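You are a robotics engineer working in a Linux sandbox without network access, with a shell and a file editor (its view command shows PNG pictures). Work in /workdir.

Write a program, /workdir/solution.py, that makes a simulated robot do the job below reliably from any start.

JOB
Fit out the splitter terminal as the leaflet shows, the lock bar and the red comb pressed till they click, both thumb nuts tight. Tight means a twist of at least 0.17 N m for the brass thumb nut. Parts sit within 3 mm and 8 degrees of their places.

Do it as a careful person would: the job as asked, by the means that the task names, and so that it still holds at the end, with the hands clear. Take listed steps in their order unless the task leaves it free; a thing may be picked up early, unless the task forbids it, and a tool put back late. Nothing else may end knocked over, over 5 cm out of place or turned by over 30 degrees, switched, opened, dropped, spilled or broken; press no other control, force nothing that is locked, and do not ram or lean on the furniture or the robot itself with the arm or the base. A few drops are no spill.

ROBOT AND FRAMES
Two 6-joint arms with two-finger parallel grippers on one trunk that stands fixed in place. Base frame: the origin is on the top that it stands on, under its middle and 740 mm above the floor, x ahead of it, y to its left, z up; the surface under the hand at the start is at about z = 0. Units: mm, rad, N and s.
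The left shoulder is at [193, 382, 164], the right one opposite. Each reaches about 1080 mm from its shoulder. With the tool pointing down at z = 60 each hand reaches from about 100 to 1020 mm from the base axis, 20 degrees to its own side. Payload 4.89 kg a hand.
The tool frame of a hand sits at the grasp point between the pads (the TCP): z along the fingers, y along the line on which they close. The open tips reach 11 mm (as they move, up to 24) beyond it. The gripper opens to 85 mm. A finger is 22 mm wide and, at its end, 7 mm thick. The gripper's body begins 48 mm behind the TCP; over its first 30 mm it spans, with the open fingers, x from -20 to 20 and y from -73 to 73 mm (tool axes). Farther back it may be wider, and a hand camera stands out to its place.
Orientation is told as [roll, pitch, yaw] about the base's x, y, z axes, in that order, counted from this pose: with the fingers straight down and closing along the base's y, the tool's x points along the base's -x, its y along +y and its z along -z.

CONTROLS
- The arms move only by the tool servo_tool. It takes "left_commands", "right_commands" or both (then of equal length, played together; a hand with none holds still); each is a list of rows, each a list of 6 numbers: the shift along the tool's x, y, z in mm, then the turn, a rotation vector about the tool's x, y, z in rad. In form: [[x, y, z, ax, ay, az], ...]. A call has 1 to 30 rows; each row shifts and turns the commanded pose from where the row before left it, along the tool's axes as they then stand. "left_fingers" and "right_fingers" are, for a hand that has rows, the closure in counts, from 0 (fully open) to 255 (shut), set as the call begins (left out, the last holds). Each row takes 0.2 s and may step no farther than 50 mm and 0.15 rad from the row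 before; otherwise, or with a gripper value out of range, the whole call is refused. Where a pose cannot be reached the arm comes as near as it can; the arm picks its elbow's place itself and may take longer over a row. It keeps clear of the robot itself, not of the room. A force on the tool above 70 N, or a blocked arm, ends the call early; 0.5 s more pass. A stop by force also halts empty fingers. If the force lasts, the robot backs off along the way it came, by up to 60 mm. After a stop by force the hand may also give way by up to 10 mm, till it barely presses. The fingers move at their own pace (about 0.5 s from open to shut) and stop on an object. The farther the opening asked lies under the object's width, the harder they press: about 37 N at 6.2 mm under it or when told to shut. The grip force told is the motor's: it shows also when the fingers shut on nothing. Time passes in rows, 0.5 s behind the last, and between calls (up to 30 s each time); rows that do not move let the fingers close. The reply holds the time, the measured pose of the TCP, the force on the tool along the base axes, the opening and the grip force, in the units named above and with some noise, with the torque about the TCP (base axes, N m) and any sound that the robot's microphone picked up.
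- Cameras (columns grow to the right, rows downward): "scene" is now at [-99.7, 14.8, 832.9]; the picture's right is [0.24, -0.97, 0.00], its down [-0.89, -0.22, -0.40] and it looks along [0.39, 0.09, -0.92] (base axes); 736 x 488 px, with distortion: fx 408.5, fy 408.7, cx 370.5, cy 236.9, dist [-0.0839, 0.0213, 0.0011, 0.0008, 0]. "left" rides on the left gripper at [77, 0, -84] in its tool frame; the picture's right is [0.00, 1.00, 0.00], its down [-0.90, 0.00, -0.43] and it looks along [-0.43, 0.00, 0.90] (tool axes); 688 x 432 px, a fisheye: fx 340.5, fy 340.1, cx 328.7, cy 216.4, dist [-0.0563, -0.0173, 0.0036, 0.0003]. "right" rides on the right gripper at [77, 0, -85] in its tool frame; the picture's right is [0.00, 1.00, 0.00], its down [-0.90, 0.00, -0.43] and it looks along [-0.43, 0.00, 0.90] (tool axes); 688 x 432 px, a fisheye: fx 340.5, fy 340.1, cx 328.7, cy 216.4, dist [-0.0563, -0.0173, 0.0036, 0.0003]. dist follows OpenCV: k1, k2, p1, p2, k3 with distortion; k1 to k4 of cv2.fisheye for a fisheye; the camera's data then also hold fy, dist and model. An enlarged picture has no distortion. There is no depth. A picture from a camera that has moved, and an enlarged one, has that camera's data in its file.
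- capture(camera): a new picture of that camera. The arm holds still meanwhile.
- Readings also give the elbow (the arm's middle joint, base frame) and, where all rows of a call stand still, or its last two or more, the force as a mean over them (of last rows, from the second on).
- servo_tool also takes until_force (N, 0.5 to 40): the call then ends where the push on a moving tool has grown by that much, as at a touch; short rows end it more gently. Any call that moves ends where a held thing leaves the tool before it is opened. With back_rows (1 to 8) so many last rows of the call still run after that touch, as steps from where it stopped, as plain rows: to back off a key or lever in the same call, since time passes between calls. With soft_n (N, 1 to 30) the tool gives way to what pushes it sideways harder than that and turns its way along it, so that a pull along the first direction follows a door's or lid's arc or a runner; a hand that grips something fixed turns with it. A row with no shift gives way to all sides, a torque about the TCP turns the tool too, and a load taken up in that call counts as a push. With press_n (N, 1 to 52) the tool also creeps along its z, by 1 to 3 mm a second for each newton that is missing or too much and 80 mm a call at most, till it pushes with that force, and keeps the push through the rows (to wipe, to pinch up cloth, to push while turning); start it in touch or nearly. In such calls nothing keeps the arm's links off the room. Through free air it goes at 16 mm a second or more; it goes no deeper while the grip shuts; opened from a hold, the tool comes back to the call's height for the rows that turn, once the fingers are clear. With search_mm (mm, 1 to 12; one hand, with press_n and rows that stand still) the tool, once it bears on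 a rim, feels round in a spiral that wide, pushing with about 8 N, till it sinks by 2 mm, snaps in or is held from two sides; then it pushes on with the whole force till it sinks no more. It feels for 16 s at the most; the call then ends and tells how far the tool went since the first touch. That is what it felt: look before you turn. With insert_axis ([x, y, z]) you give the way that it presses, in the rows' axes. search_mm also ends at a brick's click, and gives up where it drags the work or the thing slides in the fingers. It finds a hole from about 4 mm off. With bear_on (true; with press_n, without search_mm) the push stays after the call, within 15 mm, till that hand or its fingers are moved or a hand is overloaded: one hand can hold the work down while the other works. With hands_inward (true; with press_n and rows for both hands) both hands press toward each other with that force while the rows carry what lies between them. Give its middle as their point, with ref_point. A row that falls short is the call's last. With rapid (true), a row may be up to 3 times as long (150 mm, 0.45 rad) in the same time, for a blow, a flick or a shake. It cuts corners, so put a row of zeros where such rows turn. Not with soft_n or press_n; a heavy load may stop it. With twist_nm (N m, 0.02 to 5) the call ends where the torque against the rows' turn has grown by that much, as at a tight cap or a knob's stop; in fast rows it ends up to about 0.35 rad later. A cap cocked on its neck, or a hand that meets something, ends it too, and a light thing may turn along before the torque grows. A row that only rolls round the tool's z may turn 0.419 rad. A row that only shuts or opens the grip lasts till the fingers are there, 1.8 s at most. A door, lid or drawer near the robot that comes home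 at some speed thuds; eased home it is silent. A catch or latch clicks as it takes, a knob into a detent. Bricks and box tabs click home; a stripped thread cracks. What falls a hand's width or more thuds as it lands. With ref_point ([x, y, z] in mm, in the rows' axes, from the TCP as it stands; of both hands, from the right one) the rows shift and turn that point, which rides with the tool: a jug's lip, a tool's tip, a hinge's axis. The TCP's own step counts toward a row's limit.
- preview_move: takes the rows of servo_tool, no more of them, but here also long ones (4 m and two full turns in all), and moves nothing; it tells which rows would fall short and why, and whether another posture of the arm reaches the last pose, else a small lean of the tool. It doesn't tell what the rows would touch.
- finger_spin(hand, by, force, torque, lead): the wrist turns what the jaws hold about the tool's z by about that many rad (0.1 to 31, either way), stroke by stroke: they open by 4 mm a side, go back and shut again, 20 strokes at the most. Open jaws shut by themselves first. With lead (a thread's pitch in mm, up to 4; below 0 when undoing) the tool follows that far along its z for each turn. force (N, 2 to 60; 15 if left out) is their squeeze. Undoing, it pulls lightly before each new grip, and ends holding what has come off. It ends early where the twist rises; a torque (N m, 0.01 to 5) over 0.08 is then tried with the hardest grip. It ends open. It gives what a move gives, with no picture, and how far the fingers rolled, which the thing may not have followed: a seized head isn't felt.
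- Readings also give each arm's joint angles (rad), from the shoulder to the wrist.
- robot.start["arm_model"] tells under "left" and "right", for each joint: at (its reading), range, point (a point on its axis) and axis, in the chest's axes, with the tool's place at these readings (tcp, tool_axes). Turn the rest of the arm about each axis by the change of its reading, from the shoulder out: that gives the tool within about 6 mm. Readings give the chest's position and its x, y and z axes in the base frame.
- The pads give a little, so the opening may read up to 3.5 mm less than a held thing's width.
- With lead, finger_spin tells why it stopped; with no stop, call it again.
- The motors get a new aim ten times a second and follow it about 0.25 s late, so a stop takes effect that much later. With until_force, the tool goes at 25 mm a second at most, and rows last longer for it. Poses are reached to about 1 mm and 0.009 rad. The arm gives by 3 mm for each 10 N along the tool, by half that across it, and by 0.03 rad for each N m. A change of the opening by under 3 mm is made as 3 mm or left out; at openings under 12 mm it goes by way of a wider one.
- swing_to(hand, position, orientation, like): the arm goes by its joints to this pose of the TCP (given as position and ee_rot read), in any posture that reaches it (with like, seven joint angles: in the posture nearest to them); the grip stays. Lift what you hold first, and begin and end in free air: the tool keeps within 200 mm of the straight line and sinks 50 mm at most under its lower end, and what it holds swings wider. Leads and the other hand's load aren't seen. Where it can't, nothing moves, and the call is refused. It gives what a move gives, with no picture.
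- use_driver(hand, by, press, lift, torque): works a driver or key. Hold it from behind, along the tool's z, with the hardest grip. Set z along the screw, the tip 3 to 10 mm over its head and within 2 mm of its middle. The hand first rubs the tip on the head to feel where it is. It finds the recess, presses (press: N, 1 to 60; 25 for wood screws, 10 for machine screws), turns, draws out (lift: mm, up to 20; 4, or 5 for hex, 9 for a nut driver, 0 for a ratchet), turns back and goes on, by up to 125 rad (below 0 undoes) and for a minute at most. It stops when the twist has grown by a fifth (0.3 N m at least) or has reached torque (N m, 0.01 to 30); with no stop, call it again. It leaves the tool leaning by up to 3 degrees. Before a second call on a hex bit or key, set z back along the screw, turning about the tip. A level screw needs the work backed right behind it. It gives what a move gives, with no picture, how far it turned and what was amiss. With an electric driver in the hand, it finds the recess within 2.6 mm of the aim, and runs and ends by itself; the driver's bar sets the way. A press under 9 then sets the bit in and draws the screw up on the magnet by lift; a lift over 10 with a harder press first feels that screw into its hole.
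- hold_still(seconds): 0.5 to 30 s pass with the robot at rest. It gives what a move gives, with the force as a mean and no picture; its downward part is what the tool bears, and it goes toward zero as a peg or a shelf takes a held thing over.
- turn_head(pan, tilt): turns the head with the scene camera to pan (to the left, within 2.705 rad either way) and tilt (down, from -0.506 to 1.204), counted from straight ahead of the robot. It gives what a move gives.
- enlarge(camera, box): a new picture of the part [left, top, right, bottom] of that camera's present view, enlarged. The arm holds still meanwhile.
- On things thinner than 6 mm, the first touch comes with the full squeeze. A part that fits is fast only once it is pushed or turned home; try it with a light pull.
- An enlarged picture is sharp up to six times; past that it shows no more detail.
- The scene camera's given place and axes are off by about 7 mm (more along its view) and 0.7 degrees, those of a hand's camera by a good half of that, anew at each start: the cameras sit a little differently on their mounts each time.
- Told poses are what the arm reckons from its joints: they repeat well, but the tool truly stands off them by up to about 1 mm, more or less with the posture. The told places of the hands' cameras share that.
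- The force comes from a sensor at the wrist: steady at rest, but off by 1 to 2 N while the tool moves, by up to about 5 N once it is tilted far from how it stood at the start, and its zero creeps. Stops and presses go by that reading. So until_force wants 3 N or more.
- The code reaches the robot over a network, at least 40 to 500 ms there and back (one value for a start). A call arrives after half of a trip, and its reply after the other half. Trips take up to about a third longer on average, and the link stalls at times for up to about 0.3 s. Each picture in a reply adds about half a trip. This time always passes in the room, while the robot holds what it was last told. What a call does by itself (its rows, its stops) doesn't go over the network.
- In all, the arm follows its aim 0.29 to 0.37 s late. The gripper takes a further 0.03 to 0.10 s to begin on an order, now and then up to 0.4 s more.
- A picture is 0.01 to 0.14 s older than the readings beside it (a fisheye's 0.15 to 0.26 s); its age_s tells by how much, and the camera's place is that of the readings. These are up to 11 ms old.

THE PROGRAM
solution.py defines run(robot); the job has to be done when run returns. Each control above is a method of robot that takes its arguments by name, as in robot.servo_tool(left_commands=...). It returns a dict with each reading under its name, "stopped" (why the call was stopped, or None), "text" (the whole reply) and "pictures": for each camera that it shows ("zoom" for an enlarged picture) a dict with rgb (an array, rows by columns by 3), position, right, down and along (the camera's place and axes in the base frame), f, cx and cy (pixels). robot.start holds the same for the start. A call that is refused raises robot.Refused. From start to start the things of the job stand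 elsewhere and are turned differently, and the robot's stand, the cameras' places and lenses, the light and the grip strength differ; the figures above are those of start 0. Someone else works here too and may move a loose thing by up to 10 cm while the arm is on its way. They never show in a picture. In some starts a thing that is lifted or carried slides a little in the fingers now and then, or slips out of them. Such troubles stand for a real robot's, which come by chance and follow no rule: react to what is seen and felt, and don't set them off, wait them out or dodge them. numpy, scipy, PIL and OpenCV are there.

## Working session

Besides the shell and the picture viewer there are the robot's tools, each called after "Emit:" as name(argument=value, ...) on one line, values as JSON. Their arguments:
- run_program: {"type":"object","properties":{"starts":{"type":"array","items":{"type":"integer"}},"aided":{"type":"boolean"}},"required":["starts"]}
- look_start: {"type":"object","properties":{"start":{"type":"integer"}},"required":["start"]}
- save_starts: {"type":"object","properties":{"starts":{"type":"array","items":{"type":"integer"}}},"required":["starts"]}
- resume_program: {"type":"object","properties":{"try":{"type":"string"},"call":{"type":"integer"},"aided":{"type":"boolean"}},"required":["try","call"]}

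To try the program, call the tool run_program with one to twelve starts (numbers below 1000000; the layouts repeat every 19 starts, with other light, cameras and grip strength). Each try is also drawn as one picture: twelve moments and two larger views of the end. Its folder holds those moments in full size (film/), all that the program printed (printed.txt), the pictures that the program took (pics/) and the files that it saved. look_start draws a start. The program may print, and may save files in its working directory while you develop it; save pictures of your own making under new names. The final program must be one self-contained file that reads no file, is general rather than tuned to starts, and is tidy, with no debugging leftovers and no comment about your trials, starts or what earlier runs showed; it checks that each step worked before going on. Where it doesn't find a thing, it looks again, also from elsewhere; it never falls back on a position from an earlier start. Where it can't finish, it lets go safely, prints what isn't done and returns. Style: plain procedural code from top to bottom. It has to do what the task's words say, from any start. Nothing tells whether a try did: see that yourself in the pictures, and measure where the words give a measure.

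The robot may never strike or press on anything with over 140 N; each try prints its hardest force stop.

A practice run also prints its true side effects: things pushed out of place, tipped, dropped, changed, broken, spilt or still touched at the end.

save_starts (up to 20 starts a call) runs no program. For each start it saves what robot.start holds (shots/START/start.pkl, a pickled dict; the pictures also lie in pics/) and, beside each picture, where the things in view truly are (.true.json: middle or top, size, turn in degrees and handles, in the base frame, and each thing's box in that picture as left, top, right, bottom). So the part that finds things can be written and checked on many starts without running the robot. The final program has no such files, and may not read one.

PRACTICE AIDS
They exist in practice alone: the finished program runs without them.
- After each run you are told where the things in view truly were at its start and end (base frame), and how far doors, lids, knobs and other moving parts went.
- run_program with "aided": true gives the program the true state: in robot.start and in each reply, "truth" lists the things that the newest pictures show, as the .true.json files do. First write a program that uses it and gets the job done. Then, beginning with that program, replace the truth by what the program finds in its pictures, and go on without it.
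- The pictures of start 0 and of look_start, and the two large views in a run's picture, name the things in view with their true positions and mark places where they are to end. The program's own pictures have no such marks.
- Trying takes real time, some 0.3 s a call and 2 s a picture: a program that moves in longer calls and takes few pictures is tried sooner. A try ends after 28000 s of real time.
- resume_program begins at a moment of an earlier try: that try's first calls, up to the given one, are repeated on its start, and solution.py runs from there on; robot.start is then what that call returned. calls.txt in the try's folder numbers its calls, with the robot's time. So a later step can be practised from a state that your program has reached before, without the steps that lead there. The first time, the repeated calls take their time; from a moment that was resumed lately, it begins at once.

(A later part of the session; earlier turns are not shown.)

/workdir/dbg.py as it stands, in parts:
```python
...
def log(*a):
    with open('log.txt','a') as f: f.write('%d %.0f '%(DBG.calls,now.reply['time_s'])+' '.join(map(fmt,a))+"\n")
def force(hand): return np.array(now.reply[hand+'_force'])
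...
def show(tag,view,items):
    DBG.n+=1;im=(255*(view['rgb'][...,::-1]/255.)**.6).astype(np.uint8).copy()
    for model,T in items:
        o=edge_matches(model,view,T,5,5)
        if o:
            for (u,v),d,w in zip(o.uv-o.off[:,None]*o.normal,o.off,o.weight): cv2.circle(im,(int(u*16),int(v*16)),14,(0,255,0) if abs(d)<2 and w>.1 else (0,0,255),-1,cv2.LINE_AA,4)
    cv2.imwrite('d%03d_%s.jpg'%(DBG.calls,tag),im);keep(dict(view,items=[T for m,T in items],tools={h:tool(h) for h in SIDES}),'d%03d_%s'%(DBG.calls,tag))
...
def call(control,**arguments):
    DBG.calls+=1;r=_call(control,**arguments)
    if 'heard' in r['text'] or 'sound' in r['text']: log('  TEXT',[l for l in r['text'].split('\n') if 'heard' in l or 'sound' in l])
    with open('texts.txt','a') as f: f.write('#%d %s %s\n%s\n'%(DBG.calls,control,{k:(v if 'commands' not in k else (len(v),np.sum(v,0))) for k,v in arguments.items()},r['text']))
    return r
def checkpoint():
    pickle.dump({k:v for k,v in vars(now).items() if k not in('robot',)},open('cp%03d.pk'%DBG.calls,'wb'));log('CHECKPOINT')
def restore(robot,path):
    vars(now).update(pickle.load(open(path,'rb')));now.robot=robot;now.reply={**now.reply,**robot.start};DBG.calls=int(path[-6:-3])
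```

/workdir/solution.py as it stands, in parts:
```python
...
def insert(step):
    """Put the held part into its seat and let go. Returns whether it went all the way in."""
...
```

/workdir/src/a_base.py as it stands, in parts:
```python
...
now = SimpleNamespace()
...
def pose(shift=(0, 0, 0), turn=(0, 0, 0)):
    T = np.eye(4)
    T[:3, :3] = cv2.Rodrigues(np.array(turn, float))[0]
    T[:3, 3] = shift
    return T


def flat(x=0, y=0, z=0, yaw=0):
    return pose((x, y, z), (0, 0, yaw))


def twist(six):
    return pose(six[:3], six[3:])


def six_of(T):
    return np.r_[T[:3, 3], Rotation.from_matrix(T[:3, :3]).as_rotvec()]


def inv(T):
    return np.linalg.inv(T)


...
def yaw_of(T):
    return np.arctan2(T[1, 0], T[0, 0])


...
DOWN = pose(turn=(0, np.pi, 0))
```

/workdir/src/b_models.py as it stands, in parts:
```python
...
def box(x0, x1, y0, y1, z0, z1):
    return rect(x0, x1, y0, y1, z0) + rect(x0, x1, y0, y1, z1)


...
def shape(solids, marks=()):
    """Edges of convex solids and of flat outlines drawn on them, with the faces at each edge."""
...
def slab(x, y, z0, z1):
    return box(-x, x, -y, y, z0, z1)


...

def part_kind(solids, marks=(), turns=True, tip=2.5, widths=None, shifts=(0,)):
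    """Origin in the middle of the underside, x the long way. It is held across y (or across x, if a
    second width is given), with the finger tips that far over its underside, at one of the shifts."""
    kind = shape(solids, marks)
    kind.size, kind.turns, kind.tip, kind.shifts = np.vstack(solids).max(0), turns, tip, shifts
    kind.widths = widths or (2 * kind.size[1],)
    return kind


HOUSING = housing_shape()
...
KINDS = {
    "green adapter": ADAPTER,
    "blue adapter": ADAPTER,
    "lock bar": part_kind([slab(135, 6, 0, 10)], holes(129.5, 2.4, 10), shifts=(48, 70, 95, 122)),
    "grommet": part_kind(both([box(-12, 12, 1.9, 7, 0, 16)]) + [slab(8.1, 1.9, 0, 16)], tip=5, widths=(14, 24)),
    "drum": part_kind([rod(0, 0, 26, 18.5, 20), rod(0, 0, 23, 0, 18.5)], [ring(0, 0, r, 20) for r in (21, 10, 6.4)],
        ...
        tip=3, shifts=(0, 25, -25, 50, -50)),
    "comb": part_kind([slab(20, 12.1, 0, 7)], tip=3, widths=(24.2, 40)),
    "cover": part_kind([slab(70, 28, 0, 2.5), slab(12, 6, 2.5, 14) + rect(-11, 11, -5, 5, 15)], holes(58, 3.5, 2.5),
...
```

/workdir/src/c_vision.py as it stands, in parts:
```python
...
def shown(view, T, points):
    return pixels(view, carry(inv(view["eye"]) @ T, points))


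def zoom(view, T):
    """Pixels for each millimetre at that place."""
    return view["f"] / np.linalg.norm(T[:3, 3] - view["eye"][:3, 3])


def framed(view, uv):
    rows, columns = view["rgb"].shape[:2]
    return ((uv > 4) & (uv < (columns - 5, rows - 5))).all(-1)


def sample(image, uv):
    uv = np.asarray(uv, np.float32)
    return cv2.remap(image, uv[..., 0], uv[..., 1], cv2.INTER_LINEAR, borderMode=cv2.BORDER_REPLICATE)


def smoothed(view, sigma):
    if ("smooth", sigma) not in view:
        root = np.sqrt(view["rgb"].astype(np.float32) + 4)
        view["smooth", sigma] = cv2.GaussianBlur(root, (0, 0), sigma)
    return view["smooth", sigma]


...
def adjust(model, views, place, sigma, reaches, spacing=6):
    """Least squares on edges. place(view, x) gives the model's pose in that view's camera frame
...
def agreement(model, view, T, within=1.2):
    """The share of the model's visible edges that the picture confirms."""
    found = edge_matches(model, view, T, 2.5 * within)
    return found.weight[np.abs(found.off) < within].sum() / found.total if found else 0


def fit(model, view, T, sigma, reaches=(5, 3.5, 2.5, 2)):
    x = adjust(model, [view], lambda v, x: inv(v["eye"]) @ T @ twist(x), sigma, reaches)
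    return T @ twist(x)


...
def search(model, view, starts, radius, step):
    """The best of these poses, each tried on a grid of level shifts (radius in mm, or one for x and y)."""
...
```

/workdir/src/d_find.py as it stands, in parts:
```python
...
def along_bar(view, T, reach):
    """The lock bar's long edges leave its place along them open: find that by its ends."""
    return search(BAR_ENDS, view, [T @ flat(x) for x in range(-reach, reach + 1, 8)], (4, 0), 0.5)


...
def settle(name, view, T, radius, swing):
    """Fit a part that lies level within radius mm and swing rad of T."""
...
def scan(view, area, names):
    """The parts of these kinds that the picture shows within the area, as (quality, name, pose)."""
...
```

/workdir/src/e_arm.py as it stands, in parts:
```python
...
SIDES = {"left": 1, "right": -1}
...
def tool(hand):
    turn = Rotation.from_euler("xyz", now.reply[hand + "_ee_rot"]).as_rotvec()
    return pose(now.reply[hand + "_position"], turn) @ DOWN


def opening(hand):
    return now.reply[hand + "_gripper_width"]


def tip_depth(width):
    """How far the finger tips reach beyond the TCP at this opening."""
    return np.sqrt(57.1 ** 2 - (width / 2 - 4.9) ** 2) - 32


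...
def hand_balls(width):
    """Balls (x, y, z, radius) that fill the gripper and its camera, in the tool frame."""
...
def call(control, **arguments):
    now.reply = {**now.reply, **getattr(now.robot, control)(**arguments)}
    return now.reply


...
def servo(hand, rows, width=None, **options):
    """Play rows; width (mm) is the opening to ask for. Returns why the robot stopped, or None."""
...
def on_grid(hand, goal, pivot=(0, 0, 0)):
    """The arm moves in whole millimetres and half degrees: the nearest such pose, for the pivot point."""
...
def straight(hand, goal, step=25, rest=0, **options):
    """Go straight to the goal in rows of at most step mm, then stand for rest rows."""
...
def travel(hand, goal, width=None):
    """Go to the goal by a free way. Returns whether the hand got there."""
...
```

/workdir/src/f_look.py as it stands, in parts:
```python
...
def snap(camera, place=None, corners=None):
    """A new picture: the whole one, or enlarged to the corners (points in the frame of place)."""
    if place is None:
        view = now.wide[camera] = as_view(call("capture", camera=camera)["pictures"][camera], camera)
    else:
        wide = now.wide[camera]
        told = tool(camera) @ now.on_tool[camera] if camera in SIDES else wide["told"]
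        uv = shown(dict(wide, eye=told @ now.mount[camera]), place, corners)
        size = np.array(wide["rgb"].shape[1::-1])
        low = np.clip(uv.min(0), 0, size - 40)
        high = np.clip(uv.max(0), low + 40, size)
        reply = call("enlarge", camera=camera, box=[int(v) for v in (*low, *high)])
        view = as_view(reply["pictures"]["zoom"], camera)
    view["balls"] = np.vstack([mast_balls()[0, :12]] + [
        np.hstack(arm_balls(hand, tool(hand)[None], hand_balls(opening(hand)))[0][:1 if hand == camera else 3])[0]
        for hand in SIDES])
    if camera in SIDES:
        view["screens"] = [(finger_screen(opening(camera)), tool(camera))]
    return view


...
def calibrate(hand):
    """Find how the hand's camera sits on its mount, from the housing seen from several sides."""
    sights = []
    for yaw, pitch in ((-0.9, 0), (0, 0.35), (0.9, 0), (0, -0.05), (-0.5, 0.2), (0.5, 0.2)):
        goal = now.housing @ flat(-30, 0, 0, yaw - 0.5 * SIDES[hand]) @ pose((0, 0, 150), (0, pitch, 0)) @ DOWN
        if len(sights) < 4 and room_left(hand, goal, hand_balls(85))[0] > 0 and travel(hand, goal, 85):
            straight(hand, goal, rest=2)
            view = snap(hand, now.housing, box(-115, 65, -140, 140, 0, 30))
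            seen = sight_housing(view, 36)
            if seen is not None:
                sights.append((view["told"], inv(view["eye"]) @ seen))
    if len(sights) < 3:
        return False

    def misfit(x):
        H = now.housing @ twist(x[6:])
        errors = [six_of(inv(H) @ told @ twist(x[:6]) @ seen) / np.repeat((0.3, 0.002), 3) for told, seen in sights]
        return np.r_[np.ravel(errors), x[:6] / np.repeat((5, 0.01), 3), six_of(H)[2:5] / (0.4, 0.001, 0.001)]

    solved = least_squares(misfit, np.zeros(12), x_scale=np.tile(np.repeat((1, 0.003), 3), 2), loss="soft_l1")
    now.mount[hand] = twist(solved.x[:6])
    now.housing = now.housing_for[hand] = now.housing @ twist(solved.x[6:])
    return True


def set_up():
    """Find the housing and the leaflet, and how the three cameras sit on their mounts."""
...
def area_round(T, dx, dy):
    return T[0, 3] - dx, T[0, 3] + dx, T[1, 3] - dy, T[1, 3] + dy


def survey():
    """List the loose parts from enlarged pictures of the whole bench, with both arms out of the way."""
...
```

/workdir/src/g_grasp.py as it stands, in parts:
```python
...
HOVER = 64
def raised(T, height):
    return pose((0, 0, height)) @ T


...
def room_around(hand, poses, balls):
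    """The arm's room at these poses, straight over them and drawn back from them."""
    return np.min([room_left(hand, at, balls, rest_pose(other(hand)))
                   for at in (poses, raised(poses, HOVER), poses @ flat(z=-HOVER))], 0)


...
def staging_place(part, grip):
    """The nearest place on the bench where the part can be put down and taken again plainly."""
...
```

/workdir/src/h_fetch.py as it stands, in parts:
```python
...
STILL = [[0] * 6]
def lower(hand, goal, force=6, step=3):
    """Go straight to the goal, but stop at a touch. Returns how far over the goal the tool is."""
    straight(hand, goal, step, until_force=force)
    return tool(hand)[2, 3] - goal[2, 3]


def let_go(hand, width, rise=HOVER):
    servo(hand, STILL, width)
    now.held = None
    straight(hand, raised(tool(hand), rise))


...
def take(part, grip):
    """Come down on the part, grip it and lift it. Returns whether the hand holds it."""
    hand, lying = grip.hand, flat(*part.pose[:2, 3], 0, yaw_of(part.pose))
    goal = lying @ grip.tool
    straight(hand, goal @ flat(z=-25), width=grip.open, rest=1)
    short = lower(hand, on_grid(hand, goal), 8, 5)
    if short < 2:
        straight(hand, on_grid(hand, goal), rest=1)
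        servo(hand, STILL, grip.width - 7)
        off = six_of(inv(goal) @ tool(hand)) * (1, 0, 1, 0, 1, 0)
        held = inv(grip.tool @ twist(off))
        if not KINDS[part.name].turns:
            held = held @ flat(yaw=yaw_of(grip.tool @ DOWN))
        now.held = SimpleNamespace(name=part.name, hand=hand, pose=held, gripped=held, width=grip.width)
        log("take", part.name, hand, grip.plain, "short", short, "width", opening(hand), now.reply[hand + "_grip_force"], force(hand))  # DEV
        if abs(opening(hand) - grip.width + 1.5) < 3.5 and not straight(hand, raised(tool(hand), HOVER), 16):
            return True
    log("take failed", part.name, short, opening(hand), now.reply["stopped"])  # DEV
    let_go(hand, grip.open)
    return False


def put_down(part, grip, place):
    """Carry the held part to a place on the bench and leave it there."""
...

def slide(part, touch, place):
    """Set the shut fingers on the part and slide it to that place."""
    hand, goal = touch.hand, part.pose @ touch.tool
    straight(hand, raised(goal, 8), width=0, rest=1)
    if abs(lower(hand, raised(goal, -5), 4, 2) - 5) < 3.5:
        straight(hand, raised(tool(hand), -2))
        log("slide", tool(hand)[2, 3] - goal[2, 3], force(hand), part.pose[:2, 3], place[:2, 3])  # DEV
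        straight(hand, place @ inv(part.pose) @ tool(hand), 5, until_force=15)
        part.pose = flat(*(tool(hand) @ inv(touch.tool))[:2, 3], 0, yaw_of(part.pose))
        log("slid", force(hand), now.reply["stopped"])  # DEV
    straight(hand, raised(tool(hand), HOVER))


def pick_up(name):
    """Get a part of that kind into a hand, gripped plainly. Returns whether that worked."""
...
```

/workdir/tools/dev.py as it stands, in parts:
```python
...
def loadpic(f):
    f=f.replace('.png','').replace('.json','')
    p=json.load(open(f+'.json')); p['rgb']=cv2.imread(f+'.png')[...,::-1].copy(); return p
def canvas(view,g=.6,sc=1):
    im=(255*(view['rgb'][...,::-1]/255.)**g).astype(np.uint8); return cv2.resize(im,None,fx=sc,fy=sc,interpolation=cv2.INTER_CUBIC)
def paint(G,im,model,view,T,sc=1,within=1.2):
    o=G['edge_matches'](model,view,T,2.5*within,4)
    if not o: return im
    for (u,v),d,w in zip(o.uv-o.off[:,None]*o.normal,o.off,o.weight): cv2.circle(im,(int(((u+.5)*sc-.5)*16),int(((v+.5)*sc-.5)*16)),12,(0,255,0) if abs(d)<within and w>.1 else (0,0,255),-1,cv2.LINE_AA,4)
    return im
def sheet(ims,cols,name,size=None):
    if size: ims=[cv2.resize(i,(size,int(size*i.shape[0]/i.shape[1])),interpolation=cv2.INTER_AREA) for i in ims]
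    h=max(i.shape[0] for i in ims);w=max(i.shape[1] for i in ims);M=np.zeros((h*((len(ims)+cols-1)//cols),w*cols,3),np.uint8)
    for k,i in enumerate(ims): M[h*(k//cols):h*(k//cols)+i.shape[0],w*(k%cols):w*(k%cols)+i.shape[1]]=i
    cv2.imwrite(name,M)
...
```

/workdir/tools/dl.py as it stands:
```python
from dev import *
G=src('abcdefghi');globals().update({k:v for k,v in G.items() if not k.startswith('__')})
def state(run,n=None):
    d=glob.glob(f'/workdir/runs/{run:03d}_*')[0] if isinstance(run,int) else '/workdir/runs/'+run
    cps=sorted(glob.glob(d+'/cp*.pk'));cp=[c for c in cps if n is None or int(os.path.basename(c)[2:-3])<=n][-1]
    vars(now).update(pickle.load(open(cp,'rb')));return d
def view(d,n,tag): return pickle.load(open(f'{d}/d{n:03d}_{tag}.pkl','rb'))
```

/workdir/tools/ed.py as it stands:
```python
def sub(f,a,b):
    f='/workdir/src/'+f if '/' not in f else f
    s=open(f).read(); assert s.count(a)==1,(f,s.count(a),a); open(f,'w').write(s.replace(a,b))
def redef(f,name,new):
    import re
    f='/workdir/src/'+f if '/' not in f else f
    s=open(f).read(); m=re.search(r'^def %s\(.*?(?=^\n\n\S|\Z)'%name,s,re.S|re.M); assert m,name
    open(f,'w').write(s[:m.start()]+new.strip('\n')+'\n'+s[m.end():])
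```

```bash
cd /workdir && cat > src/i_seat.py <<'E'

# ---------------------------------------------------------------- seating a part

def seat(name, x, y, z, entry):
    """A part's place in the housing, and how far over it the part meets its guides."""
    return SimpleNamespace(name=name, pose=flat(x, y, z, np.pi / 2), entry=entry)


STEPS = ([seat("green adapter", -83, y, 14.1, 10.4) for y in (105, 63, 21, -21)]
         + [seat("blue adapter", -83, y, 14.1, 10.4) for y in (-63, -105)]
         + [seat("lock bar", -83, 0, 24, 9.3)]
         + [seat("grommet", 63.5, y, 14.3, 16.7) for y in (45, -45)]
         + [seat("drum", 0, y, 4.2, 12.6) for y in (105, -105)]
         + [seat("splitter", 0, 0, 4.2, 6.6)]
         + [seat("spacer", 0, y, 4.2, 49.7) for y in (58, -58)]
         + [seat("cassette", 0, 0, 22.2, 31.7), seat("comb", 0, 0, 24.2, 4.7), seat("cover", 0, 0, 33.2, 20.7)]
         + [seat("thumb nut", 0, y, 35.7, 18.2) for y in (58, -58)])
# How far over its seat a part may rest before it is pressed or screwed home.
PROUD = {"lock bar": 3.5, "comb": 3.5, "thumb nut": 10}
TORQUE = 0.25


def close_reaches(view, T):
    reach = max(3.0, 0.8 * zoom(view, T))
    return reach, reach, 0.6 * reach, 3, 2.5


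def sight_load(view):
    """How the held part sits in the fingers, as its pose in the tool frame, or None."""
    held, T = now.held, tool(now.held.hand)
    kind, gripped = KINDS[held.name], T @ held.gripped
    reaches, turn = close_reaches(view, gripped), 0.005 * kind.turns + 1e-4
    firm = (2, 0.7, 0.4, 0.003, 0.003, turn)
    there = fit(kind.near, view, search(kind.near, view, [gripped], (8, 1.5), 0.5), firm, reaches)
    if held.name == "lock bar":
        there = fit(kind, view, along_bar(view, there, 24), firm, reaches)
    quality = agreement(kind.near, view, there, 2)
    starts = [gripped @ pose((0, 0, z), (0, pitch, 0)) for z in range(-6, 2) for pitch in np.array([-12, -8, -4, -2, 0, 2, 4, 8, 12]) / max(50, 2 * kind.size[0])]  # DEV
    loose = fit(kind.near, view, search(kind.near, view, starts, (8, 1), 0.5), (2, 0.7, 1, 0.003, 0.02, turn), reaches)  # DEV
    log("  load", six_of(inv(gripped) @ there) * np.repeat((1, 1000), 3), quality, "loose", six_of(inv(gripped) @ loose)[[0, 2, 4]] * (1, 1, 1000), agreement(kind.near, view, loose, 2))  # DEV
    return inv(T) @ there if quality > 0.3 else None


def sight_seat(view, step):
    """The step's seat as this picture has it. Parts in the housing and in the hand hide some of it."""
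    H = now.housing
    screens = [(KINDS[done.name], H @ done.pose) for done in now.done if done.name != "cover"]
    load = [(KINDS[now.held.name], tool(now.held.hand) @ now.held.pose)] if now.held else []
    centre = H @ flat(*step.pose[:3, 3])
    x = adjust(HOUSING, [dict(view, screens=view["screens"] + screens + load)],
               lambda v, x: inv(v["eye"]) @ centre @ twist(x) @ inv(centre) @ H,
               (1, 1, 0.7, 0.002, 0.002, 0.004), 1.5 * np.array(close_reaches(view, centre)) - (0, 0, 0, 1.5, 1.25))
    place = centre @ twist(x) @ inv(centre) @ H @ step.pose
    log("  seat", x * np.repeat((1, 1000), 3))  # DEV
    if step.name == "comb":
        tray = fit(KINDS["cassette"], dict(view, screens=view["screens"] + load), place @ flat(z=-2),
                   (1, 1, 0.3, 0.002, 0.002, 0.01), close_reaches(view, place))
        place = tray @ flat(z=2)
    return place


def view_of_seat(hand, step):
    x, y, _ = KINDS[step.name].size + 45
    return snap(hand, now.housing @ step.pose, slab(x, y, 0, step.entry + 20))


def sits_right(hand, step):
    """Whether a picture from over the seat shows the part in it."""
    kind, view = KINDS[step.name], view_of_seat(hand, step)
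    place = sight_seat(view, step)
    view = dict(view, screens=view["screens"] + [(HOUSING, place @ inv(step.pose))])
    there = fit(kind.near, view, search(kind.near, view, [place], 1.5, 0.5),
                (1, 1, 1, 0.01, 0.01, 0.01 * kind.turns + 1e-4), close_reaches(view, place))
    show("seated", view, [(kind.near, there)])  # DEV
    log("  seated", six_of(inv(place) @ there) * np.repeat((1, 1000), 3), agreement(kind.near, view, there, 2))  # DEV
    return agreement(kind.near, view, there, 2) > 0.3


def press_home(hand, step):
    """Press the part down with the shut fingers, harder each time. Returns whether it clicked."""
    place, height = now.housing @ step.pose, KINDS[step.name].size[2] + tip_depth(0)
    turn = np.pi * round(yaw_of(inv(place) @ tool(hand) @ DOWN) / np.pi)
    for x in (0, 110, -110, 0) if step.name == "lock bar" else (0, 0):
        goal = place @ flat(x, 0, height, turn) @ DOWN
        straight(hand, raised(goal, 18), width=0, rest=2)
        short = lower(hand, raised(goal, -3), 5) - 3
        log("touch", x, short)  # DEV
        if short < PROUD[step.name] + 1:
            for depth in (7, 5, 4):         # the arm gives by 3 mm for each 10 N
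                stopped = servo(hand, [[0, 0, 1, 0, 0, 0]] * depth + STILL * 2)
                log("press", tool(hand)[2, 3] - goal[2, 3], force(hand), now.heard)  # DEV
                if stopped or now.heard:
                    break
            servo(hand, [[0, 0, -6, 0, 0, 0]] * 4)
        straight(hand, raised(goal, 18))
        if now.heard:
            break
    straight(hand, raised(goal, HOVER - 20))
    return bool(now.heard)


def screw_down(hand, goal):
    """Run the nut down its stud till the twist reaches TORQUE, twice over. Returns whether it did."""
    tight = 0
    for _ in range(7):
        stopped = call("finger_spin", hand=hand, by=31, force=15, torque=TORQUE, lead=1.0)["stopped"]
        log("spin", tool(hand)[:3, 3] - goal[:3, 3], stopped, now.reply["fingers rolled"], now.reply["strokes"])  # DEV
        tight = tight + 1 if stopped and "torque asked" in stopped else 0
        if tight == 2:
            return tool(hand)[2, 3] - goal[2, 3] < 2.5
    return False


def lead_in(step):
    """Bring the held part to its seat and lower it into its guides. Returns the tool's goal, or None."""
    held, hand = now.held, now.held.hand
    flips = [F for F in (np.eye(4), flat(yaw=np.pi))
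             if room_around(hand, (now.housing @ step.pose @ F @ inv(held.pose))[None], hand_balls(held.width)) > 0]
    if not flips:
        return None
    flip = min(flips, key=lambda F: abs((step.pose @ F @ inv(held.pose) @ flat(80))[1, 3]))
    goal = now.housing @ step.pose @ flip @ inv(held.pose)
    if not travel(hand, raised(goal, HOVER + 4 - step.pose[2, 3])):
        return None
    for attempt in range(4):
        if straight(hand, raised(goal, step.entry + 6), 10, rest=2) or not holding():
            return None
        view = view_of_seat(hand, step)
        seen = sight_load(view)
        show("load", view, [(KINDS[step.name].near, tool(hand) @ (held.pose if seen is None else seen))])  # DEV
        if seen is None:
            return None
        held.pose = seen
        goal = sight_seat(view, step) @ flip @ inv(held.pose)
        straight(hand, on_grid(hand, raised(goal, step.entry + 3), held.pose[:3, 3]), rest=2)
        miss = six_of(inv(raised(goal @ held.pose, step.entry + 3)) @ tool(hand) @ held.pose) * np.repeat((1, 1000), 3)  # DEV
        lower(hand, raised(tool(hand), -round(step.entry + 6)), 10 + 3 * attempt, 2)
        short = tool(hand)[2, 3] - goal[2, 3]
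        log("insert", step.name, "miss", miss[[0, 1, 5]], "short", short, force(hand), now.reply["stopped"])  # DEV
        if short < PROUD.get(step.name, 1.8) and holding():
            return goal
    return None


def fit_part(step):
    """Fetch the step's part, seat it and check it. Returns whether that worked."""
    for _ in range(4):
        if not pick_up(step.name):
            return False
        hand, width = now.held.hand, now.held.width
        goal = lead_in(step)
        if goal is None:
            log("LEAD-IN FAILED", now.reply["stopped"], opening(hand))  # DEV
            put_aside()
            continue
        now.heard = False
        home = step.name != "thumb nut" or screw_down(hand, goal)
        let_go(hand, width + (4 if step.name == "comb" else 8), HOVER + 10 - step.pose[2, 3])
        if step.name in ("lock bar", "comb"):
            home = press_home(hand, step)
            servo(hand, STILL, width + 14)
        return sits_right(hand, step) and home
    return False


def start_up(robot):
    now.robot, now.reply, now.held, now.parts, now.done, now.heard = robot, robot.start, None, [], [], False
    now.wanted = [step.name for step in STEPS]
    now.mount = {camera: np.eye(4) for camera in ("left", "right", "scene")}
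    now.on_tool = {hand: inv(tool(hand)) @ told_pose(robot.start["pictures"][hand]) for hand in SIDES}
    now.wide = {camera: as_view(robot.start["pictures"][camera], camera) for camera in now.mount}
E
python - <<'E'
import sys; sys.path.insert(0,'tools')
from ed import *
redef('c_vision.py','as_view','''
def told_pose(picture):
    u, _, vt = np.linalg.svd(np.array([picture[k] for k in ("right", "down", "along")], float).T)
    told = pose(picture["position"])
    told[:3, :3] = u @ vt
    return told


def as_view(picture, camera):
    """A picture with its camera's pose: as told (for a hand, by way of the tool's), and corrected."""
    told = told_pose(picture) if camera == "scene" else tool(camera) @ now.on_tool[camera]
    return dict(picture, told=told, eye=told @ now.mount[camera], camera=camera, screens=[])
''')
sub('f_look.py','''        wide = now.wide[camera]
        told = tool(camera) @ now.on_tool[camera] if camera in SIDES else wide["told"]
        uv = shown(dict(wide, eye=told @ now.mount[camera]), place, corners)
''','''        wide = as_view(now.wide[camera], camera)
        uv = shown(wide, place, corners)
''')
sub('f_look.py','now.housing = now.housing_for[hand] = now.housing @ twist(solved.x[6:])','''now.housing = now.housing @ twist(solved.x[6:])
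    log("calibrated", hand, len(sights), solved.x[:6] * np.repeat((1, 1000), 3), six_of(now.housing) * np.repeat((1, 1000), 3), np.abs(solved.fun).max())  # DEV''')
sub('f_look.py','x[:6] / np.repeat((5, 0.01), 3)','x[:6] / (5, 5, 8, 0.01, 0.01, 0.01)')
sub('b_models.py','''    kind.widths = widths or (2 * kind.size[1],)
''','''    kind.widths, kind.near = widths or (2 * kind.size[1],), near or kind
''')
sub('b_models.py','widths=None, shifts=(0,)):','widths=None, shifts=(0,), near=None):')
sub('b_models.py','''at one of the shifts."""''','''at one of the shifts.
    near is a finer shape, for close pictures."""''')
sub('b_models.py','''part_kind([slab(20, 12.1, 0, 7)], tip=3, widths=(24.2, 40)),''','''part_kind([slab(20, 12, 0, 7.5)], tip=3.5, widths=(24, 40), near=shape(
        [slab(20, 12, 0, 4)] + [box(-20, 20, y - 0.5, y + 0.5, 4, 7.5) for y in np.linspace(-11.5, 11.5, 7)])),''')
sub('e_arm.py','''    now.reply = {**now.reply, **getattr(now.robot, control)(**arguments)}
''','''    now.reply = {**now.reply, "heard": "", **getattr(now.robot, control)(**arguments)}
    now.heard |= "snap" in str(now.reply["heard"]) or "click" in str(now.reply["heard"])
''')
sub('h_fetch.py','''def let_go(''','''def holding():
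    """Whether the part that was gripped is still between the fingers."""
    return now.held is not None and abs(opening(now.held.hand) - now.held.width + 1) < 3.5


def let_go(''')
sub('h_fetch.py','''if abs(opening(hand) - grip.width + 1.5) < 3.5 and not straight(hand, raised(tool(hand), HOVER), 16):''','''if holding() and not straight(hand, raised(tool(hand), HOVER), 16) and holding():''')
sub('h_fetch.py','''def slide(''','''def put_aside():
    """Free the hand: a part that it still holds goes back on the bench."""
    held, hand = now.held, now.held.hand
    straight(hand, raised(tool(hand), max(0, HOVER + 4 - (tool(hand) @ held.pose)[2, 3])), 10)
    part = SimpleNamespace(name=held.name, pose=tool(hand) @ held.pose, quality=1)
    grip = SimpleNamespace(hand=hand, tool=inv(held.gripped), open=held.width + 14)
    place = staging_place(part, grip) if holding() else None
    if place is None:
        let_go(hand, grip.open, 0)
    else:
        now.parts.append(part)
        put_down(part, grip, place)


def slide(''')
E
cat > exp.py <<'E'
RESUME=''
def run(robot):
    if RESUME: restore(robot,RESUME)
    else:
        start_up(robot);set_up();survey()
        log([(p.name[:7],round(p.quality*100)) for p in now.parts]);checkpoint()
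    for step in STEPS[len(now.done):]:
        if not fit_part(step): log('FAILED',step.name);print('FAILED',len(now.done),step.name);break
        now.done.append(step);now.wanted.remove(step.name);checkpoint()
    else: print('DONE')
E
python - <<'E'
import re
s=open('/workdir/dbg.py').read()
s=s.replace('''    with open('texts.txt','a')''','''    if r['stopped'] and 'as much as was asked' not in r['text'] and control!='finger_spin': log('  STOP',[l for l in r['text'].split('\\n') if l.startswith('stopped')])
    with open('texts.txt','a')''')
open('/workdir/dbg.py','w').write(s)
E
./mk; grep -n "heard" runs/020_start7/texts.txt; grep -n housing_for src/*
```

```text
880:heard: snap
```

Emit:
run_program(starts=[19,20,21,22])

```text
start 19: the program ran to its end; ended at 1520 s after 704 calls; force stops 0; side effects: none; picture: runs/022_start19/film.png
truly, at the start (base frame, mm): black splitter block middle [367.0, 321.0, 7.0], turned 76.0 degrees; green duplex adapter middle [204.0, 509.0, 5.0], turned 152.0 degrees; green duplex adapter middle [169.0, 364.0, 5.0], turned 51.0 degrees; green duplex adapter middle [121.0, 235.0, 5.0], turned 17.0 degrees; green duplex adapter middle [266.0, 648.0, 5.0], turned -1.0 degrees; blue duplex adapter middle [304.0, 584.0, 5.0], turned -170.0 degrees; blue duplex adapter middle [118.0, 39.0, 5.0], turned 71.0 degrees; routing drum middle [399.0, 438.0, 10.0], turned -151.0 degrees; cable grommet middle [9.0, 201.0, 8.0], turned 78.0 degrees; tray spacer middle [472.0, -168.0, 9.0], turned -99.0 degrees; routing drum middle [467.0, 550.0, 10.0], turned 18.0 degrees; cable grommet middle [254.0, 320.0, 8.0], turned 130.0 degrees; tray spacer middle [216.0, -224.0, 9.0], turned -40.0 degrees; cream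 splice cassette middle [80.0, -146.0, 6.0], turned -85.0 degrees; clear cassette cover middle [307.0, -137.0, 8.0], turned -87.0 degrees; orange lock bar middle [387.0, 110.0, 5.0], turned -84.0 degrees
truly, at the end (base frame, mm): black splitter block middle [285.0, 130.0, 11.0], turned 90.0 degrees; green duplex adapter middle [202.0, 150.0, 19.0], turned 90.0 degrees; green duplex adapter middle [202.0, 109.0, 19.0], turned 90.0 degrees; green duplex adapter middle [202.0, 235.0, 19.0], turned -90.0 degrees; green duplex adapter middle [202.0, 192.0, 19.0], turned -90.0 degrees; blue duplex adapter middle [202.0, 25.0, 19.0], turned -90.0 degrees; blue duplex adapter middle [202.0, 67.0, 19.0], turned 90.0 degrees; routing drum middle [285.0, 235.0, 14.0], turned 7.0 degrees; cable grommet middle [349.0, 85.0, 22.0], turned -90.0 degrees; tray spacer middle [285.0, 187.0, 13.0], turned 67.0 degrees; routing drum middle [285.0, 25.0, 14.0], turned -117.0 degrees; cable grommet middle [349.0, 175.0, 22.0], turned 90.0 degrees; cream splice cassette middle [285.0, 129.0, 28.0], turned -90.0 degrees; clear cassette cover middle [285.0, 130.0, 40.0], turned -90.0 degrees; orange lock bar middle [202.0, 130.0, 29.0], turned -90.0 degrees; brass thumb nut middle [57.0, -270.0, 9.0], turned -76.0 degrees
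FAILED 18 thumb nut

start 20: the program ran to its end; ended at 1145 s after 535 calls; force stops 0; side effects: none; picture: runs/022_start20/film.png
truly, at the start (base frame, mm): black splitter block middle [373.0, 363.0, 7.0], turned -141.0 degrees; green duplex adapter middle [430.0, 235.0, 5.0], turned 157.0 degrees; green duplex adapter middle [154.0, 191.0, 5.0], turned 54.0 degrees; green duplex adapter middle [230.0, 217.0, 5.0], turned -124.0 degrees; green duplex adapter middle [269.0, 145.0, 5.0], turned -68.0 degrees; blue duplex adapter middle [182.0, -35.0, 5.0], turned -100.0 degrees; blue duplex adapter middle [558.0, 362.0, 5.0], turned 164.0 degrees; routing drum middle [342.0, 181.0, 10.0], turned 130.0 degrees; tray spacer middle [404.0, -447.0, 9.0], turned -135.0 degrees; routing drum middle [184.0, 80.0, 10.0], turned 29.0 degrees; cable grommet middle [249.0, 302.0, 8.0], turned 48.0 degrees; tray spacer middle [358.0, -503.0, 9.0], turned -58.0 degrees; cream splice cassette middle [100.0, -181.0, 6.0], turned -6.0 degrees; clear cassette cover middle [296.0, -390.0, 8.0], turned -83.0 degrees; orange lock bar middle [454.0, -41.0, 5.0], turned -79.0 degrees; brass thumb nut middle [166.0, -368.0, 9.0], turned -56.0 degrees
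truly, at the end (base frame, mm): black splitter block middle [335.0, -121.0, 11.0], turned -90.0 degrees; green duplex adapter middle [252.0, -58.0, 19.0], turned 90.0 degrees; green duplex adapter middle [252.0, -141.0, 19.0], turned -90.0 degrees; green duplex adapter middle [252.0, -100.0, 19.0], turned -90.0 degrees; green duplex adapter middle [252.0, -16.0, 19.0], turned 91.0 degrees; blue duplex adapter middle [252.0, -183.0, 19.0], turned 90.0 degrees; blue duplex adapter middle [252.0, -225.0, 19.0], turned -90.0 degrees; routing drum middle [335.0, -16.0, 14.0], turned 175.0 degrees; cable grommet middle [399.0, -165.0, 22.0], turned 90.0 degrees; routing drum middle [335.0, -225.0, 14.0], turned 142.0 degrees; cable grommet middle [399.0, -76.0, 22.0], turned 90.0 degrees; cream splice cassette middle [335.0, -120.0, 28.0], turned -90.0 degrees; clear cassette cover middle [335.0, -120.0, 40.0], turned -90.0 degrees; orange lock bar middle [252.0, -120.0, 29.0], turned -90.0 degrees; brass thumb nut middle [303.0, -319.0, 9.0], turned -54.0 degrees; brass thumb nut middle [335.0, -62.0, 45.0], turned 51.0 degrees
FAILED 18 thumb nut

start 21: the program ran to its end; ended at 1267 s after 465 calls; force stops 0; side effects: none; picture: runs/022_start21/film.png
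truly, at the start (base frame, mm): black splitter block middle [579.0, 356.0, 7.0], turned 178.0 degrees; green duplex adapter middle [101.0, 15.0, 5.0], turned -67.0 degrees; green duplex adapter middle [289.0, 264.0, 5.0], turned 114.0 degrees; green duplex adapter middle [346.0, 272.0, 5.0], turned 82.0 degrees; green duplex adapter middle [349.0, 191.0, 5.0], turned 121.0 degrees; blue duplex adapter middle [153.0, 258.0, 5.0], turned -66.0 degrees; blue duplex adapter middle [234.0, 344.0, 5.0], turned -72.0 degrees; routing drum middle [454.0, 322.0, 10.0], turned 79.0 degrees; cable grommet middle [476.0, 242.0, 8.0], turned -154.0 degrees; tray spacer middle [273.0, -337.0, 9.0], turned 150.0 degrees; routing drum middle [132.0, 147.0, 10.0], turned 152.0 degrees; cable grommet middle [362.0, 390.0, 8.0], turned 29.0 degrees; tray spacer middle [243.0, -451.0, 9.0], turned -70.0 degrees; cream splice cassette middle [191.0, -324.0, 6.0], turned -68.0 degrees; clear cassette cover middle [341.0, -281.0, 8.0], turned -87.0 degrees; orange lock bar middle [458.0, 74.0, 5.0], turned 99.0 degrees
truly, at the end (base frame, mm): black splitter block middle [335.0, -21.0, 11.0], turned -90.0 degrees; green duplex adapter middle [252.0, -41.0, 19.0], turned 90.0 degrees; green duplex adapter middle [252.0, 42.0, 19.0], turned 90.0 degrees; green duplex adapter middle [252.0, 0.0, 19.0], turned 91.0 degrees; green duplex adapter middle [252.0, 85.0, 19.0], turned -90.0 degrees; blue duplex adapter middle [252.0, -83.0, 19.0], turned 90.0 degrees; blue duplex adapter middle [252.0, -125.0, 19.0], turned 90.0 degrees; routing drum middle [335.0, -125.0, 14.0], turned 52.0 degrees; cable grommet middle [398.0, -65.0, 22.0], turned 90.0 degrees; tray spacer middle [336.0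, 38.0, 13.0], turned -115.0 degrees; routing drum middle [335.0, 84.0, 14.0], turned 41.0 degrees; cable grommet middle [399.0, 24.0, 22.0], turned 90.0 degrees; cream splice cassette middle [335.0, -20.0, 28.0], turned -90.0 degrees; clear cassette cover middle [335.0, -20.0, 40.0], turned -90.0 degrees; orange lock bar middle [252.0, -20.0, 29.0], turned 90.0 degrees; brass thumb nut middle [335.0, -78.0, 45.0], turned 128.0 degrees
DONE

start 22: the program ran to its end; ended at 520 s after 275 calls; force stops 0; side effects: none; picture: runs/022_start22/film.png
truly, at the start (base frame, mm): black splitter block middle [463.0, 370.0, 7.0], turned -97.0 degrees; green duplex adapter middle [242.0, 105.0, 5.0], turned -166.0 degrees; green duplex adapter middle [251.0, 299.0, 5.0], turned -99.0 degrees; green duplex adapter middle [281.0, 362.0, 5.0], turned 163.0 degrees; green duplex adapter middle [90.0, -39.0, 5.0], turned -46.0 degrees; blue duplex adapter middle [63.0, 127.0, 5.0], turned 12.0 degrees; blue duplex adapter middle [563.0, 237.0, 5.0], turned 152.0 degrees; routing drum middle [329.0, 212.0, 10.0], turned 112.0 degrees; cable grommet middle [358.0, 148.0, 8.0], turned 52.0 degrees; tray spacer middle [438.0, -203.0, 9.0], turned -131.0 degrees; routing drum middle [455.0, 243.0, 10.0], turned 6.0 degrees; cable grommet middle [373.0, 358.0, 8.0], turned -83.0 degrees; tray spacer middle [211.0, -595.0, 9.0], turned 178.0 degrees; cream splice cassette middle [118.0, -196.0, 6.0], turned -38.0 degrees; clear cassette cover middle [399.0, -452.0, 8.0], turned 58.0 degrees; orange lock bar middle [444.0, 11.0, 5.0], turned -87.0 degrees
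truly, at the end (base frame, mm): black splitter block middle [463.0, 370.0, 7.0], turned -97.0 degrees; green duplex adapter middle [252.0, -50.0, 19.0], turned 90.0 degrees; green duplex adapter middle [252.0, 35.0, 19.0], turned -90.0 degrees; green duplex adapter middle [252.0, -8.0, 19.0], turned 90.0 degrees; green duplex adapter middle [252.0, -91.0, 19.0], turned 89.0 degrees; blue duplex adapter middle [252.0, -133.0, 19.0], turned -90.0 degrees; blue duplex adapter middle [252.0, -175.0, 19.0], turned 90.0 degrees; routing drum middle [335.0, 34.0, 14.0], turned -158.0 degrees; cable grommet middle [398.0, -115.0, 22.0], turned 90.0 degrees; tray spacer middle [438.0, -203.0, 9.0], turned -131.0 degrees; routing drum middle [335.0, -175.0, 14.0], turned 6.0 degrees; cable grommet middle [399.0, -25.0, 22.0], turned -90.0 degrees; tray spacer middle [211.0, -595.0, 9.0], turned 178.0 degrees; cream splice cassette middle [118.0, -196.0, 6.0], turned -38.0 degrees; clear cassette cover middle [399.0, -452.0, 8.0], turned 58.0 degrees; orange lock bar middle [252.0, -70.0, 29.0], turned -90.0 degrees
FAILED 11 splitter
```

```bash
cd /workdir && cat > tools/lg.py <<'E'
import sys,glob,re,numpy as np
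def nums(s): return [float(x) for x in re.findall(r'-?\d+\.?\d*(?:e-?\d+)?',s)]
for a in sys.argv[1:]:
  for d in sorted(glob.glob('/workdir/runs/'+a+'*')):
    print('==',d.split('/')[-1]);L=open(d+'/log.txt').read().split('\n');st={};last=''
    for l in L:
        w=l.split(' ',2)
        if len(w)<3: continue
        t=w[2];k=t.split()[0];show=True;v=nums(t)
        if k=='CHECKPOINT' or t.startswith('put down') or k in('slid','touch','spin') : show=False
        if k=='take' and 'failed' not in t: show=False;last=t.split(' left')[0].split(' right')[0][5:]
        if k=='load': show=v[6]<.45 or (v[10]>v[6]+.1 and (abs(v[8])>1.5 or abs(v[9])>25)) or abs(v[0])>2.5 or abs(v[1])>1.2;st.setdefault('loadq',[]).append(v[6]);t+=' '+last
        if k=='seat': show=max(map(abs,v[:3]))>1.6
        if k=='seated': show=v[6]<.5 or max(map(abs,v[:3]))>1.6;t+=' '+last
        if k=='insert': s=float(t.split('short ')[1].split()[0]);show=s>(10 if 'nut' in t else 3.5 if 'bar' in t or 'comb' in t else 1.2)
        if k=='press': show='True' in t and v[3]>40
        if k=='TEXT': show='snap' not in t
        if k=='spin': show='None' not in t and 'torque asked' not in t
        if t.startswith("[('"):
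            q=re.findall(r"\('([a-z ]+)', (\d+)",t);t='found %d '%len(q)+' '.join(n+b for n,b in q if int(b)<65)
        if show: print(w[0],t[:230])
E
python tools/lg.py 022
```

```text
== 022_start19
15 calibrated left 4 [3.16 1.32 -7.37 4.73 -3.39 -0.78] [285.65 130.61 -0.07 0.11 -0.19 2.29] 0.92
28 calibrated right 4 [-1.54 0. -2.38 -3.83 0.55 -4.45] [285.17 129.71 -0.14 0.39 -0.05 0.72] 1.16
38 found 19 
46 take failed green adapter -0.50 19.90 None
51 not there green adapter [264.96 647.82]
115 moved green adapter [322.95 429.74] [321.23 430.79]
173 TEXT ['heard: thud']
173 STOP ['stopped in row 13 (left hand): the held thing left the tool; the commanded pose is now the measured one']
173 LEAD-IN FAILED stopped in row 13 (left hand): the held thing left the tool; the commanded pose is now the measured one 18.50
216 moved blue adapter [322.95 429.74] [321.7 431.04]
228 load [-2.1 -0.18 -0.02 -0. 0.26 0.14] 0.59 loose [1.74 -5.26 -39.96] 0.75 blue adapter
230 insert blue adapter miss [0.38 -0.64 -0.07] short 13.31 [0.8 0.5 0.5] stopped in row 4 (right hand)
232 load [-2.17 0.46 0.02 -0.02 0.27 0.19] 0.56 loose [-0.55 -2.82 7.05] 0.75 blue adapter
234 insert blue adapter miss [0.36 0.16 0.31] short 13.28 [0.2 0.8 0.8] stopped in row 5 (right hand)
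236 load [-2.2 0.52 0.02 0.01 0.25 0.09] 0.55 loose [-0.48 -2.88 4.42] 0.73 blue adapter
238 insert blue adapter miss [0.45 -0.16 0.39] short 13.27 [0.4 0.1 1. ] stopped in row 5 (right hand)
240 load [-2.16 0.53 0.02 -0.02 0.22 0.29] 0.56 loose [-0.44 -2.97 5.19] 0.72 blue adapter
242 insert blue adapter miss [0.38 0.23 0.44] short 12.73 [1.1 1. 0.5] stopped in row 6 (right hand)
242 LEAD-IN FAILED stopped in row 6 (right hand) 27.30
333 insert grommet miss [0.42 -0.3 0.23] short 14.18 [0.7 0.3 1.1] stopped in row 6 (left hand)
337 insert grommet miss [0.47 -0.39 0.58] short 14.47 [0.5 0.6 0.4] stopped in row 7 (left hand)
341 insert grommet miss [-0.02 -0.13 0.35] short 13.73 [0.5 1.3 -1.1] stopped in row 7 (left hand)
343 load [-1.62 0.56 -0.02 -0.1 -0.02 0.45] 0.50 loose [3.98 -5.98 -79.49] 0.67 grommet
345 insert grommet miss [0.72 -0.02 0.02] short 15.00 [0.5 0.3 0.8] stopped in row 8 (left hand)
345 LEAD-IN FAILED stopped in row 8 (left hand) 14.00
407 STOP ['stopped in row 5 (left hand): the held thing left the tool; the commanded pose is now the measured one']
407 take failed splitter -0.10 39.20 stopped in row 5 (left hand): the held thing left the tool; the commanded pose is now the measured one
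422 insert splitter miss [0.14 -0.11 -3.29] short 4.07 [0.4 -0.5 -0.4] stopped in row 6 (left hand)
424 load [3.97 0.51 0.16 -0.05 -0. 1.07] 0.39 loose [6.73 1.4 -110.65] 0.52 splitter
426 insert splitter miss [-0.46 -0.44 -2.66] short 1.44 [0.5 -0.1 1.3] stopped in row 7 (left hand)
429 seated [-1.99 -0.55 0.95 -1.22 -4.89 -5.37] 0.65 splitter
475 load [-0.91 -0.35 -0.05 -0.1 -0.07 -0.29] 0.40 loose [-0.5 -3.12 -2.54] 0.71 cassette
477 insert cassette miss [-0.23 -0.27 -2.8 ] short 15.37 [0.3 0.4 0.9] stopped in row 14 (right hand)
479 load [-0.92 -0.45 -0.03 -0.03 0.01 -1.97] 0.40 loose [-0.47 -3.07 -4.39] 0.69 cassette
481 insert cassette miss [0.1 0.06 4.45] short 15.00 [1.1 -0.4 1. ] stopped in row 15 (right hand)
483 load [-0.9 0.07 -0.01 0.01 0.04 -0.86] 0.38 loose [-0.45 -3.07 -3.15] 0.69 cassette
485 insert cassette miss [0.99 0.57 -4.59] short 14.96 [0.6 0.5 0.2] stopped in row 15 (right hand)
487 load [-0.96 -0.28 -0.05 -0.08 -0.12 -1.75] 0.42 loose [-0.65 -2.8 -4.25] 0.66 cassette
489 insert cassette miss [-0.12 -0. 3.77] short 14.58 [0.8 -0.1 0.5] stopped in row 16 (right hand)
489 LEAD-IN FAILED stopped in row 16 (right hand) 56.00
538 load [-3.74 -0.21 -0.08 0.08 -0.28 2.75] 0.70 loose [-4.62 -1.66 -1.24] 0.70 comb
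564 insert cover miss [-0.18 -0.8 -2.47] short 19.34 [0.8 0.6 0. ] stopped in row 7 (right hand)
566 load [-0.33 -0.12 0.07 0.01 -0.04 -1.02] 0.43 loose [-0.5 0.94 16.22] 0.43 cover
568 insert cover miss [0.08 -0.28 3.7 ] short 1.42 [-0.7 -3.2 8.7] None
582 load [1.43 0.29 -0.03 0.04 -0. 0. ] 0.58 loose [2.86 -0.95 -79.53] 0.69 thumb nut
594 not there thumb nut [57.4 -270.32]
604 not there thumb nut [56.75 -271.2 ]
614 not there thumb nut [56.72 -271.25]
624 not there thumb nut [56.72 -271.2 ]
634 not there thumb nut [56.75 -271.21]
644 not there thumb nut [56.74 -271.2 ]
654 not there thumb nut [56.71 -271.22]
664 not there thumb nut [56.73 -271.21]
674 not there thumb nut [56.7 -271.18]
684 not there thumb nut [56.71 -271.09]
694 not there thumb nut [56.71 -271.23]
704 not there thumb nut [56.72 -271.23]
704 FAILED thumb nut
== 022_start20
15 calibrated left 4 [0.61 1.56 -4.77 0.27 -6.6 -0.25] [334.7 -120.13 -0.15 0.07 0.54 -0.76] 1.30
28 calibrated right 4 [3.63 -0.85 -4.17 -2.74 -0.86 3.82] [335.29 -119.94 -0.16 0.28 -0. 1.72] 0.84
38 found 19 
100 insert green adapter miss [-0.35 0.25 4.97] short 9.67 [0.1 0. 1.6] stopped in row 6 (right hand)
338 load [-2.96 -0.3 -0.12 -0.06 -0.27 1.92] 0.82 loose [-3.41 -1.03 -6.12] 0.83 comb
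363 load [0.16 0.58 0.05 -0.01 -0.13 0.53] 0.40 loose [0.06 1.36 -1.06] 0.50 cover
387 not there thumb nut [313.93 -494.97]
391 not there thumb nut [164.56 -367.9 ]
409 load [0.22 -0.03 -0. -0.04 -0.03 -0. ] 0.67 loose [1.88 -0.8 -78.34] 0.85 thumb nut
435 not there thumb nut [301.63 -319.99]
445 not there thumb nut [303.66 -319.03]
455 not there thumb nut [303.8 -319.22]
465 not there thumb nut [303.74 -319.24]
475 not there thumb nut [303.59 -319.01]
485 not there thumb nut [303.57 -319.03]
495 not there thumb nut [303.77 -319.22]
505 not there thumb nut [303.64 -319.05]
515 not there thumb nut [303.75 -319.23]
525 not there thumb nut [303.64 -319.01]
535 not there thumb nut [303.81 -319.23]
535 FAILED thumb nut
== 022_start21
15 calibrated left 4 [1.79 4.06 2.84 0.38 -5.49 -0.37] [334.86 -20.08 -0.16 -0.08 0.11 3.64] 1.15
28 calibrated right 4 [0.5 -4.91 2.06 -3.06 -8.99 -3.72] [334.59 -20.23 -0.15 0.04 0.2 0.93] 1.34
38 found 18 cover64 green a55
238 not there drum [453.54 322.49]
326 load [0.15 0.02 0.01 -0.01 -0.02 0. ] 0.60 loose [-0.12 1. -39.17] 0.73 spacer
438 not there thumb nut [344.61 -422.47]
== 022_start22
15 calibrated left 4 [-2.07 -0.65 -8.77 2.77 4. 2.66] [335.09 -70.02 -0.13 -0.06 0.72 -0.23] 1.15
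28 calibrated right 4 [5.08 0.87 -2.15 6.47 1.38 -1.03] [334.61 -69.79 -0.22 0.83 0.24 -0.66] 1.33
38 found 18 cover48 green a53
275 FAILED splitter
```

```bash
cd /workdir && cat > tools/d10.py <<'E'
from dl import *
ims=[]
def crop(v,T,p,r,im,sc):
    u=shown(v,T,[p])[0];u=((u+.5)*sc).astype(int);im=cv2.copyMakeBorder(im,r,r,r,r,0);return im[u[1]:u[1]+2*r,u[0]:u[0]+2*r]
for run,n,P in(('022_start19',604,flat(57,-270)),('022_start20',445,flat(303,-319)),('022_start21',438,flat(344.6,-422.5))):
    d=state(run);v=view(d,n,'look')
    f=scan(v,area_round(P,130,130),['thumb nut']);print([(round(q,2),T[:2,3]) for q,_,T in f])
    T=settle('thumb nut',v,P,5,0);print(T[:3,3],agreement(KINDS['thumb nut'],v,T))
    ims.append(crop(v,T,(0,0,9),190,paint(G,canvas(v,.7,3),KINDS['thumb nut'],v,T,3),3))
    c=np.log(sample(smoothed(v,.8),shown(v,T,[[(7,0,18),(-7,0,18),(0,7,18),(30,0,0),(0,30,0)]]))**2+4)[0];print(c-c[-1])
d=state('022_start20');v=view(d,409,'load');T=v['items'][0];ims.append(crop(v,T,(0,0,9),190,paint(G,canvas(v,.7,2),KINDS['thumb nut'],v,T,2,2),2))
d=state('022_start19')
for n,k in((331,'grommet'),(343,'grommet'),(424,'splitter')):
    v=view(d,n,'load');T=v['items'][0];sc=2 if k=='grommet' else 1;ims.append(crop(v,T,(0,0,9),190,paint(G,canvas(v,.5,sc),KINDS[k],v,T,sc,2),sc))
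d=state('022_start22')
for f in sorted(glob.glob(d+'/pics/*zoom.png'))[9:15]:
    p=loadpic(f);v=as_view(p,'scene');v['balls']=[];P=flat(463,370,0,np.radians(-97))
    if framed(v,shown(v,P,[(0,0,0)])[0]):
        print(f,[(round(q,2),T[:2,3]) for q,_,T in scan(v,area_round(P,200,200),['splitter'])]);T=settle('splitter',v,P,5,.1);print(agreement(KINDS['splitter'],v,T));ims.append(crop(v,P,(0,0,9),190,canvas(v,.7,2),2));break
sheet(ims,4,'/workdir/v/a.png')
E
cd tools && python d10.py
```

```text
[(np.float64(0.12), array([  56.89, -266.8 ]))]
[  57.26 -270.95   -0.01] 0.738285318993016
[[-1.77 -1.85 -1.93]
 [-1.86 -2.   -2.02]
 [-1.9  -2.   -2.01]
 [-0.05 -0.05 -0.07]
 [ 0.    0.    0.  ]]
[]
[ 302.39 -318.35    0.01] 0.7094213807288071
[[0.6  0.62 0.6 ]
 [0.57 0.57 0.47]
 [0.6  0.6  0.56]
 [0.22 0.26 0.3 ]
 [0.   0.   0.  ]]
[]
[ 344.19 -422.55    0.  ] 0.800860914729738
[[ 0.34  0.29  0.18]
 [ 0.31  0.23  0.03]
 [ 0.33  0.27  0.15]
 [-0.03 -0.03 -0.03]
 [ 0.    0.    0.  ]]
/workdir/runs/022_start22/pics/048_zoom.png [(np.float64(0.25), array([330.19, 209.18])), (np.float64(0.28), array([456.08, 240.59])), (np.float64(0.11), array([572.66, 248.04])), (np.float64(0.08), array([554.89, 220.63]))]
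0.8898149340176115
```

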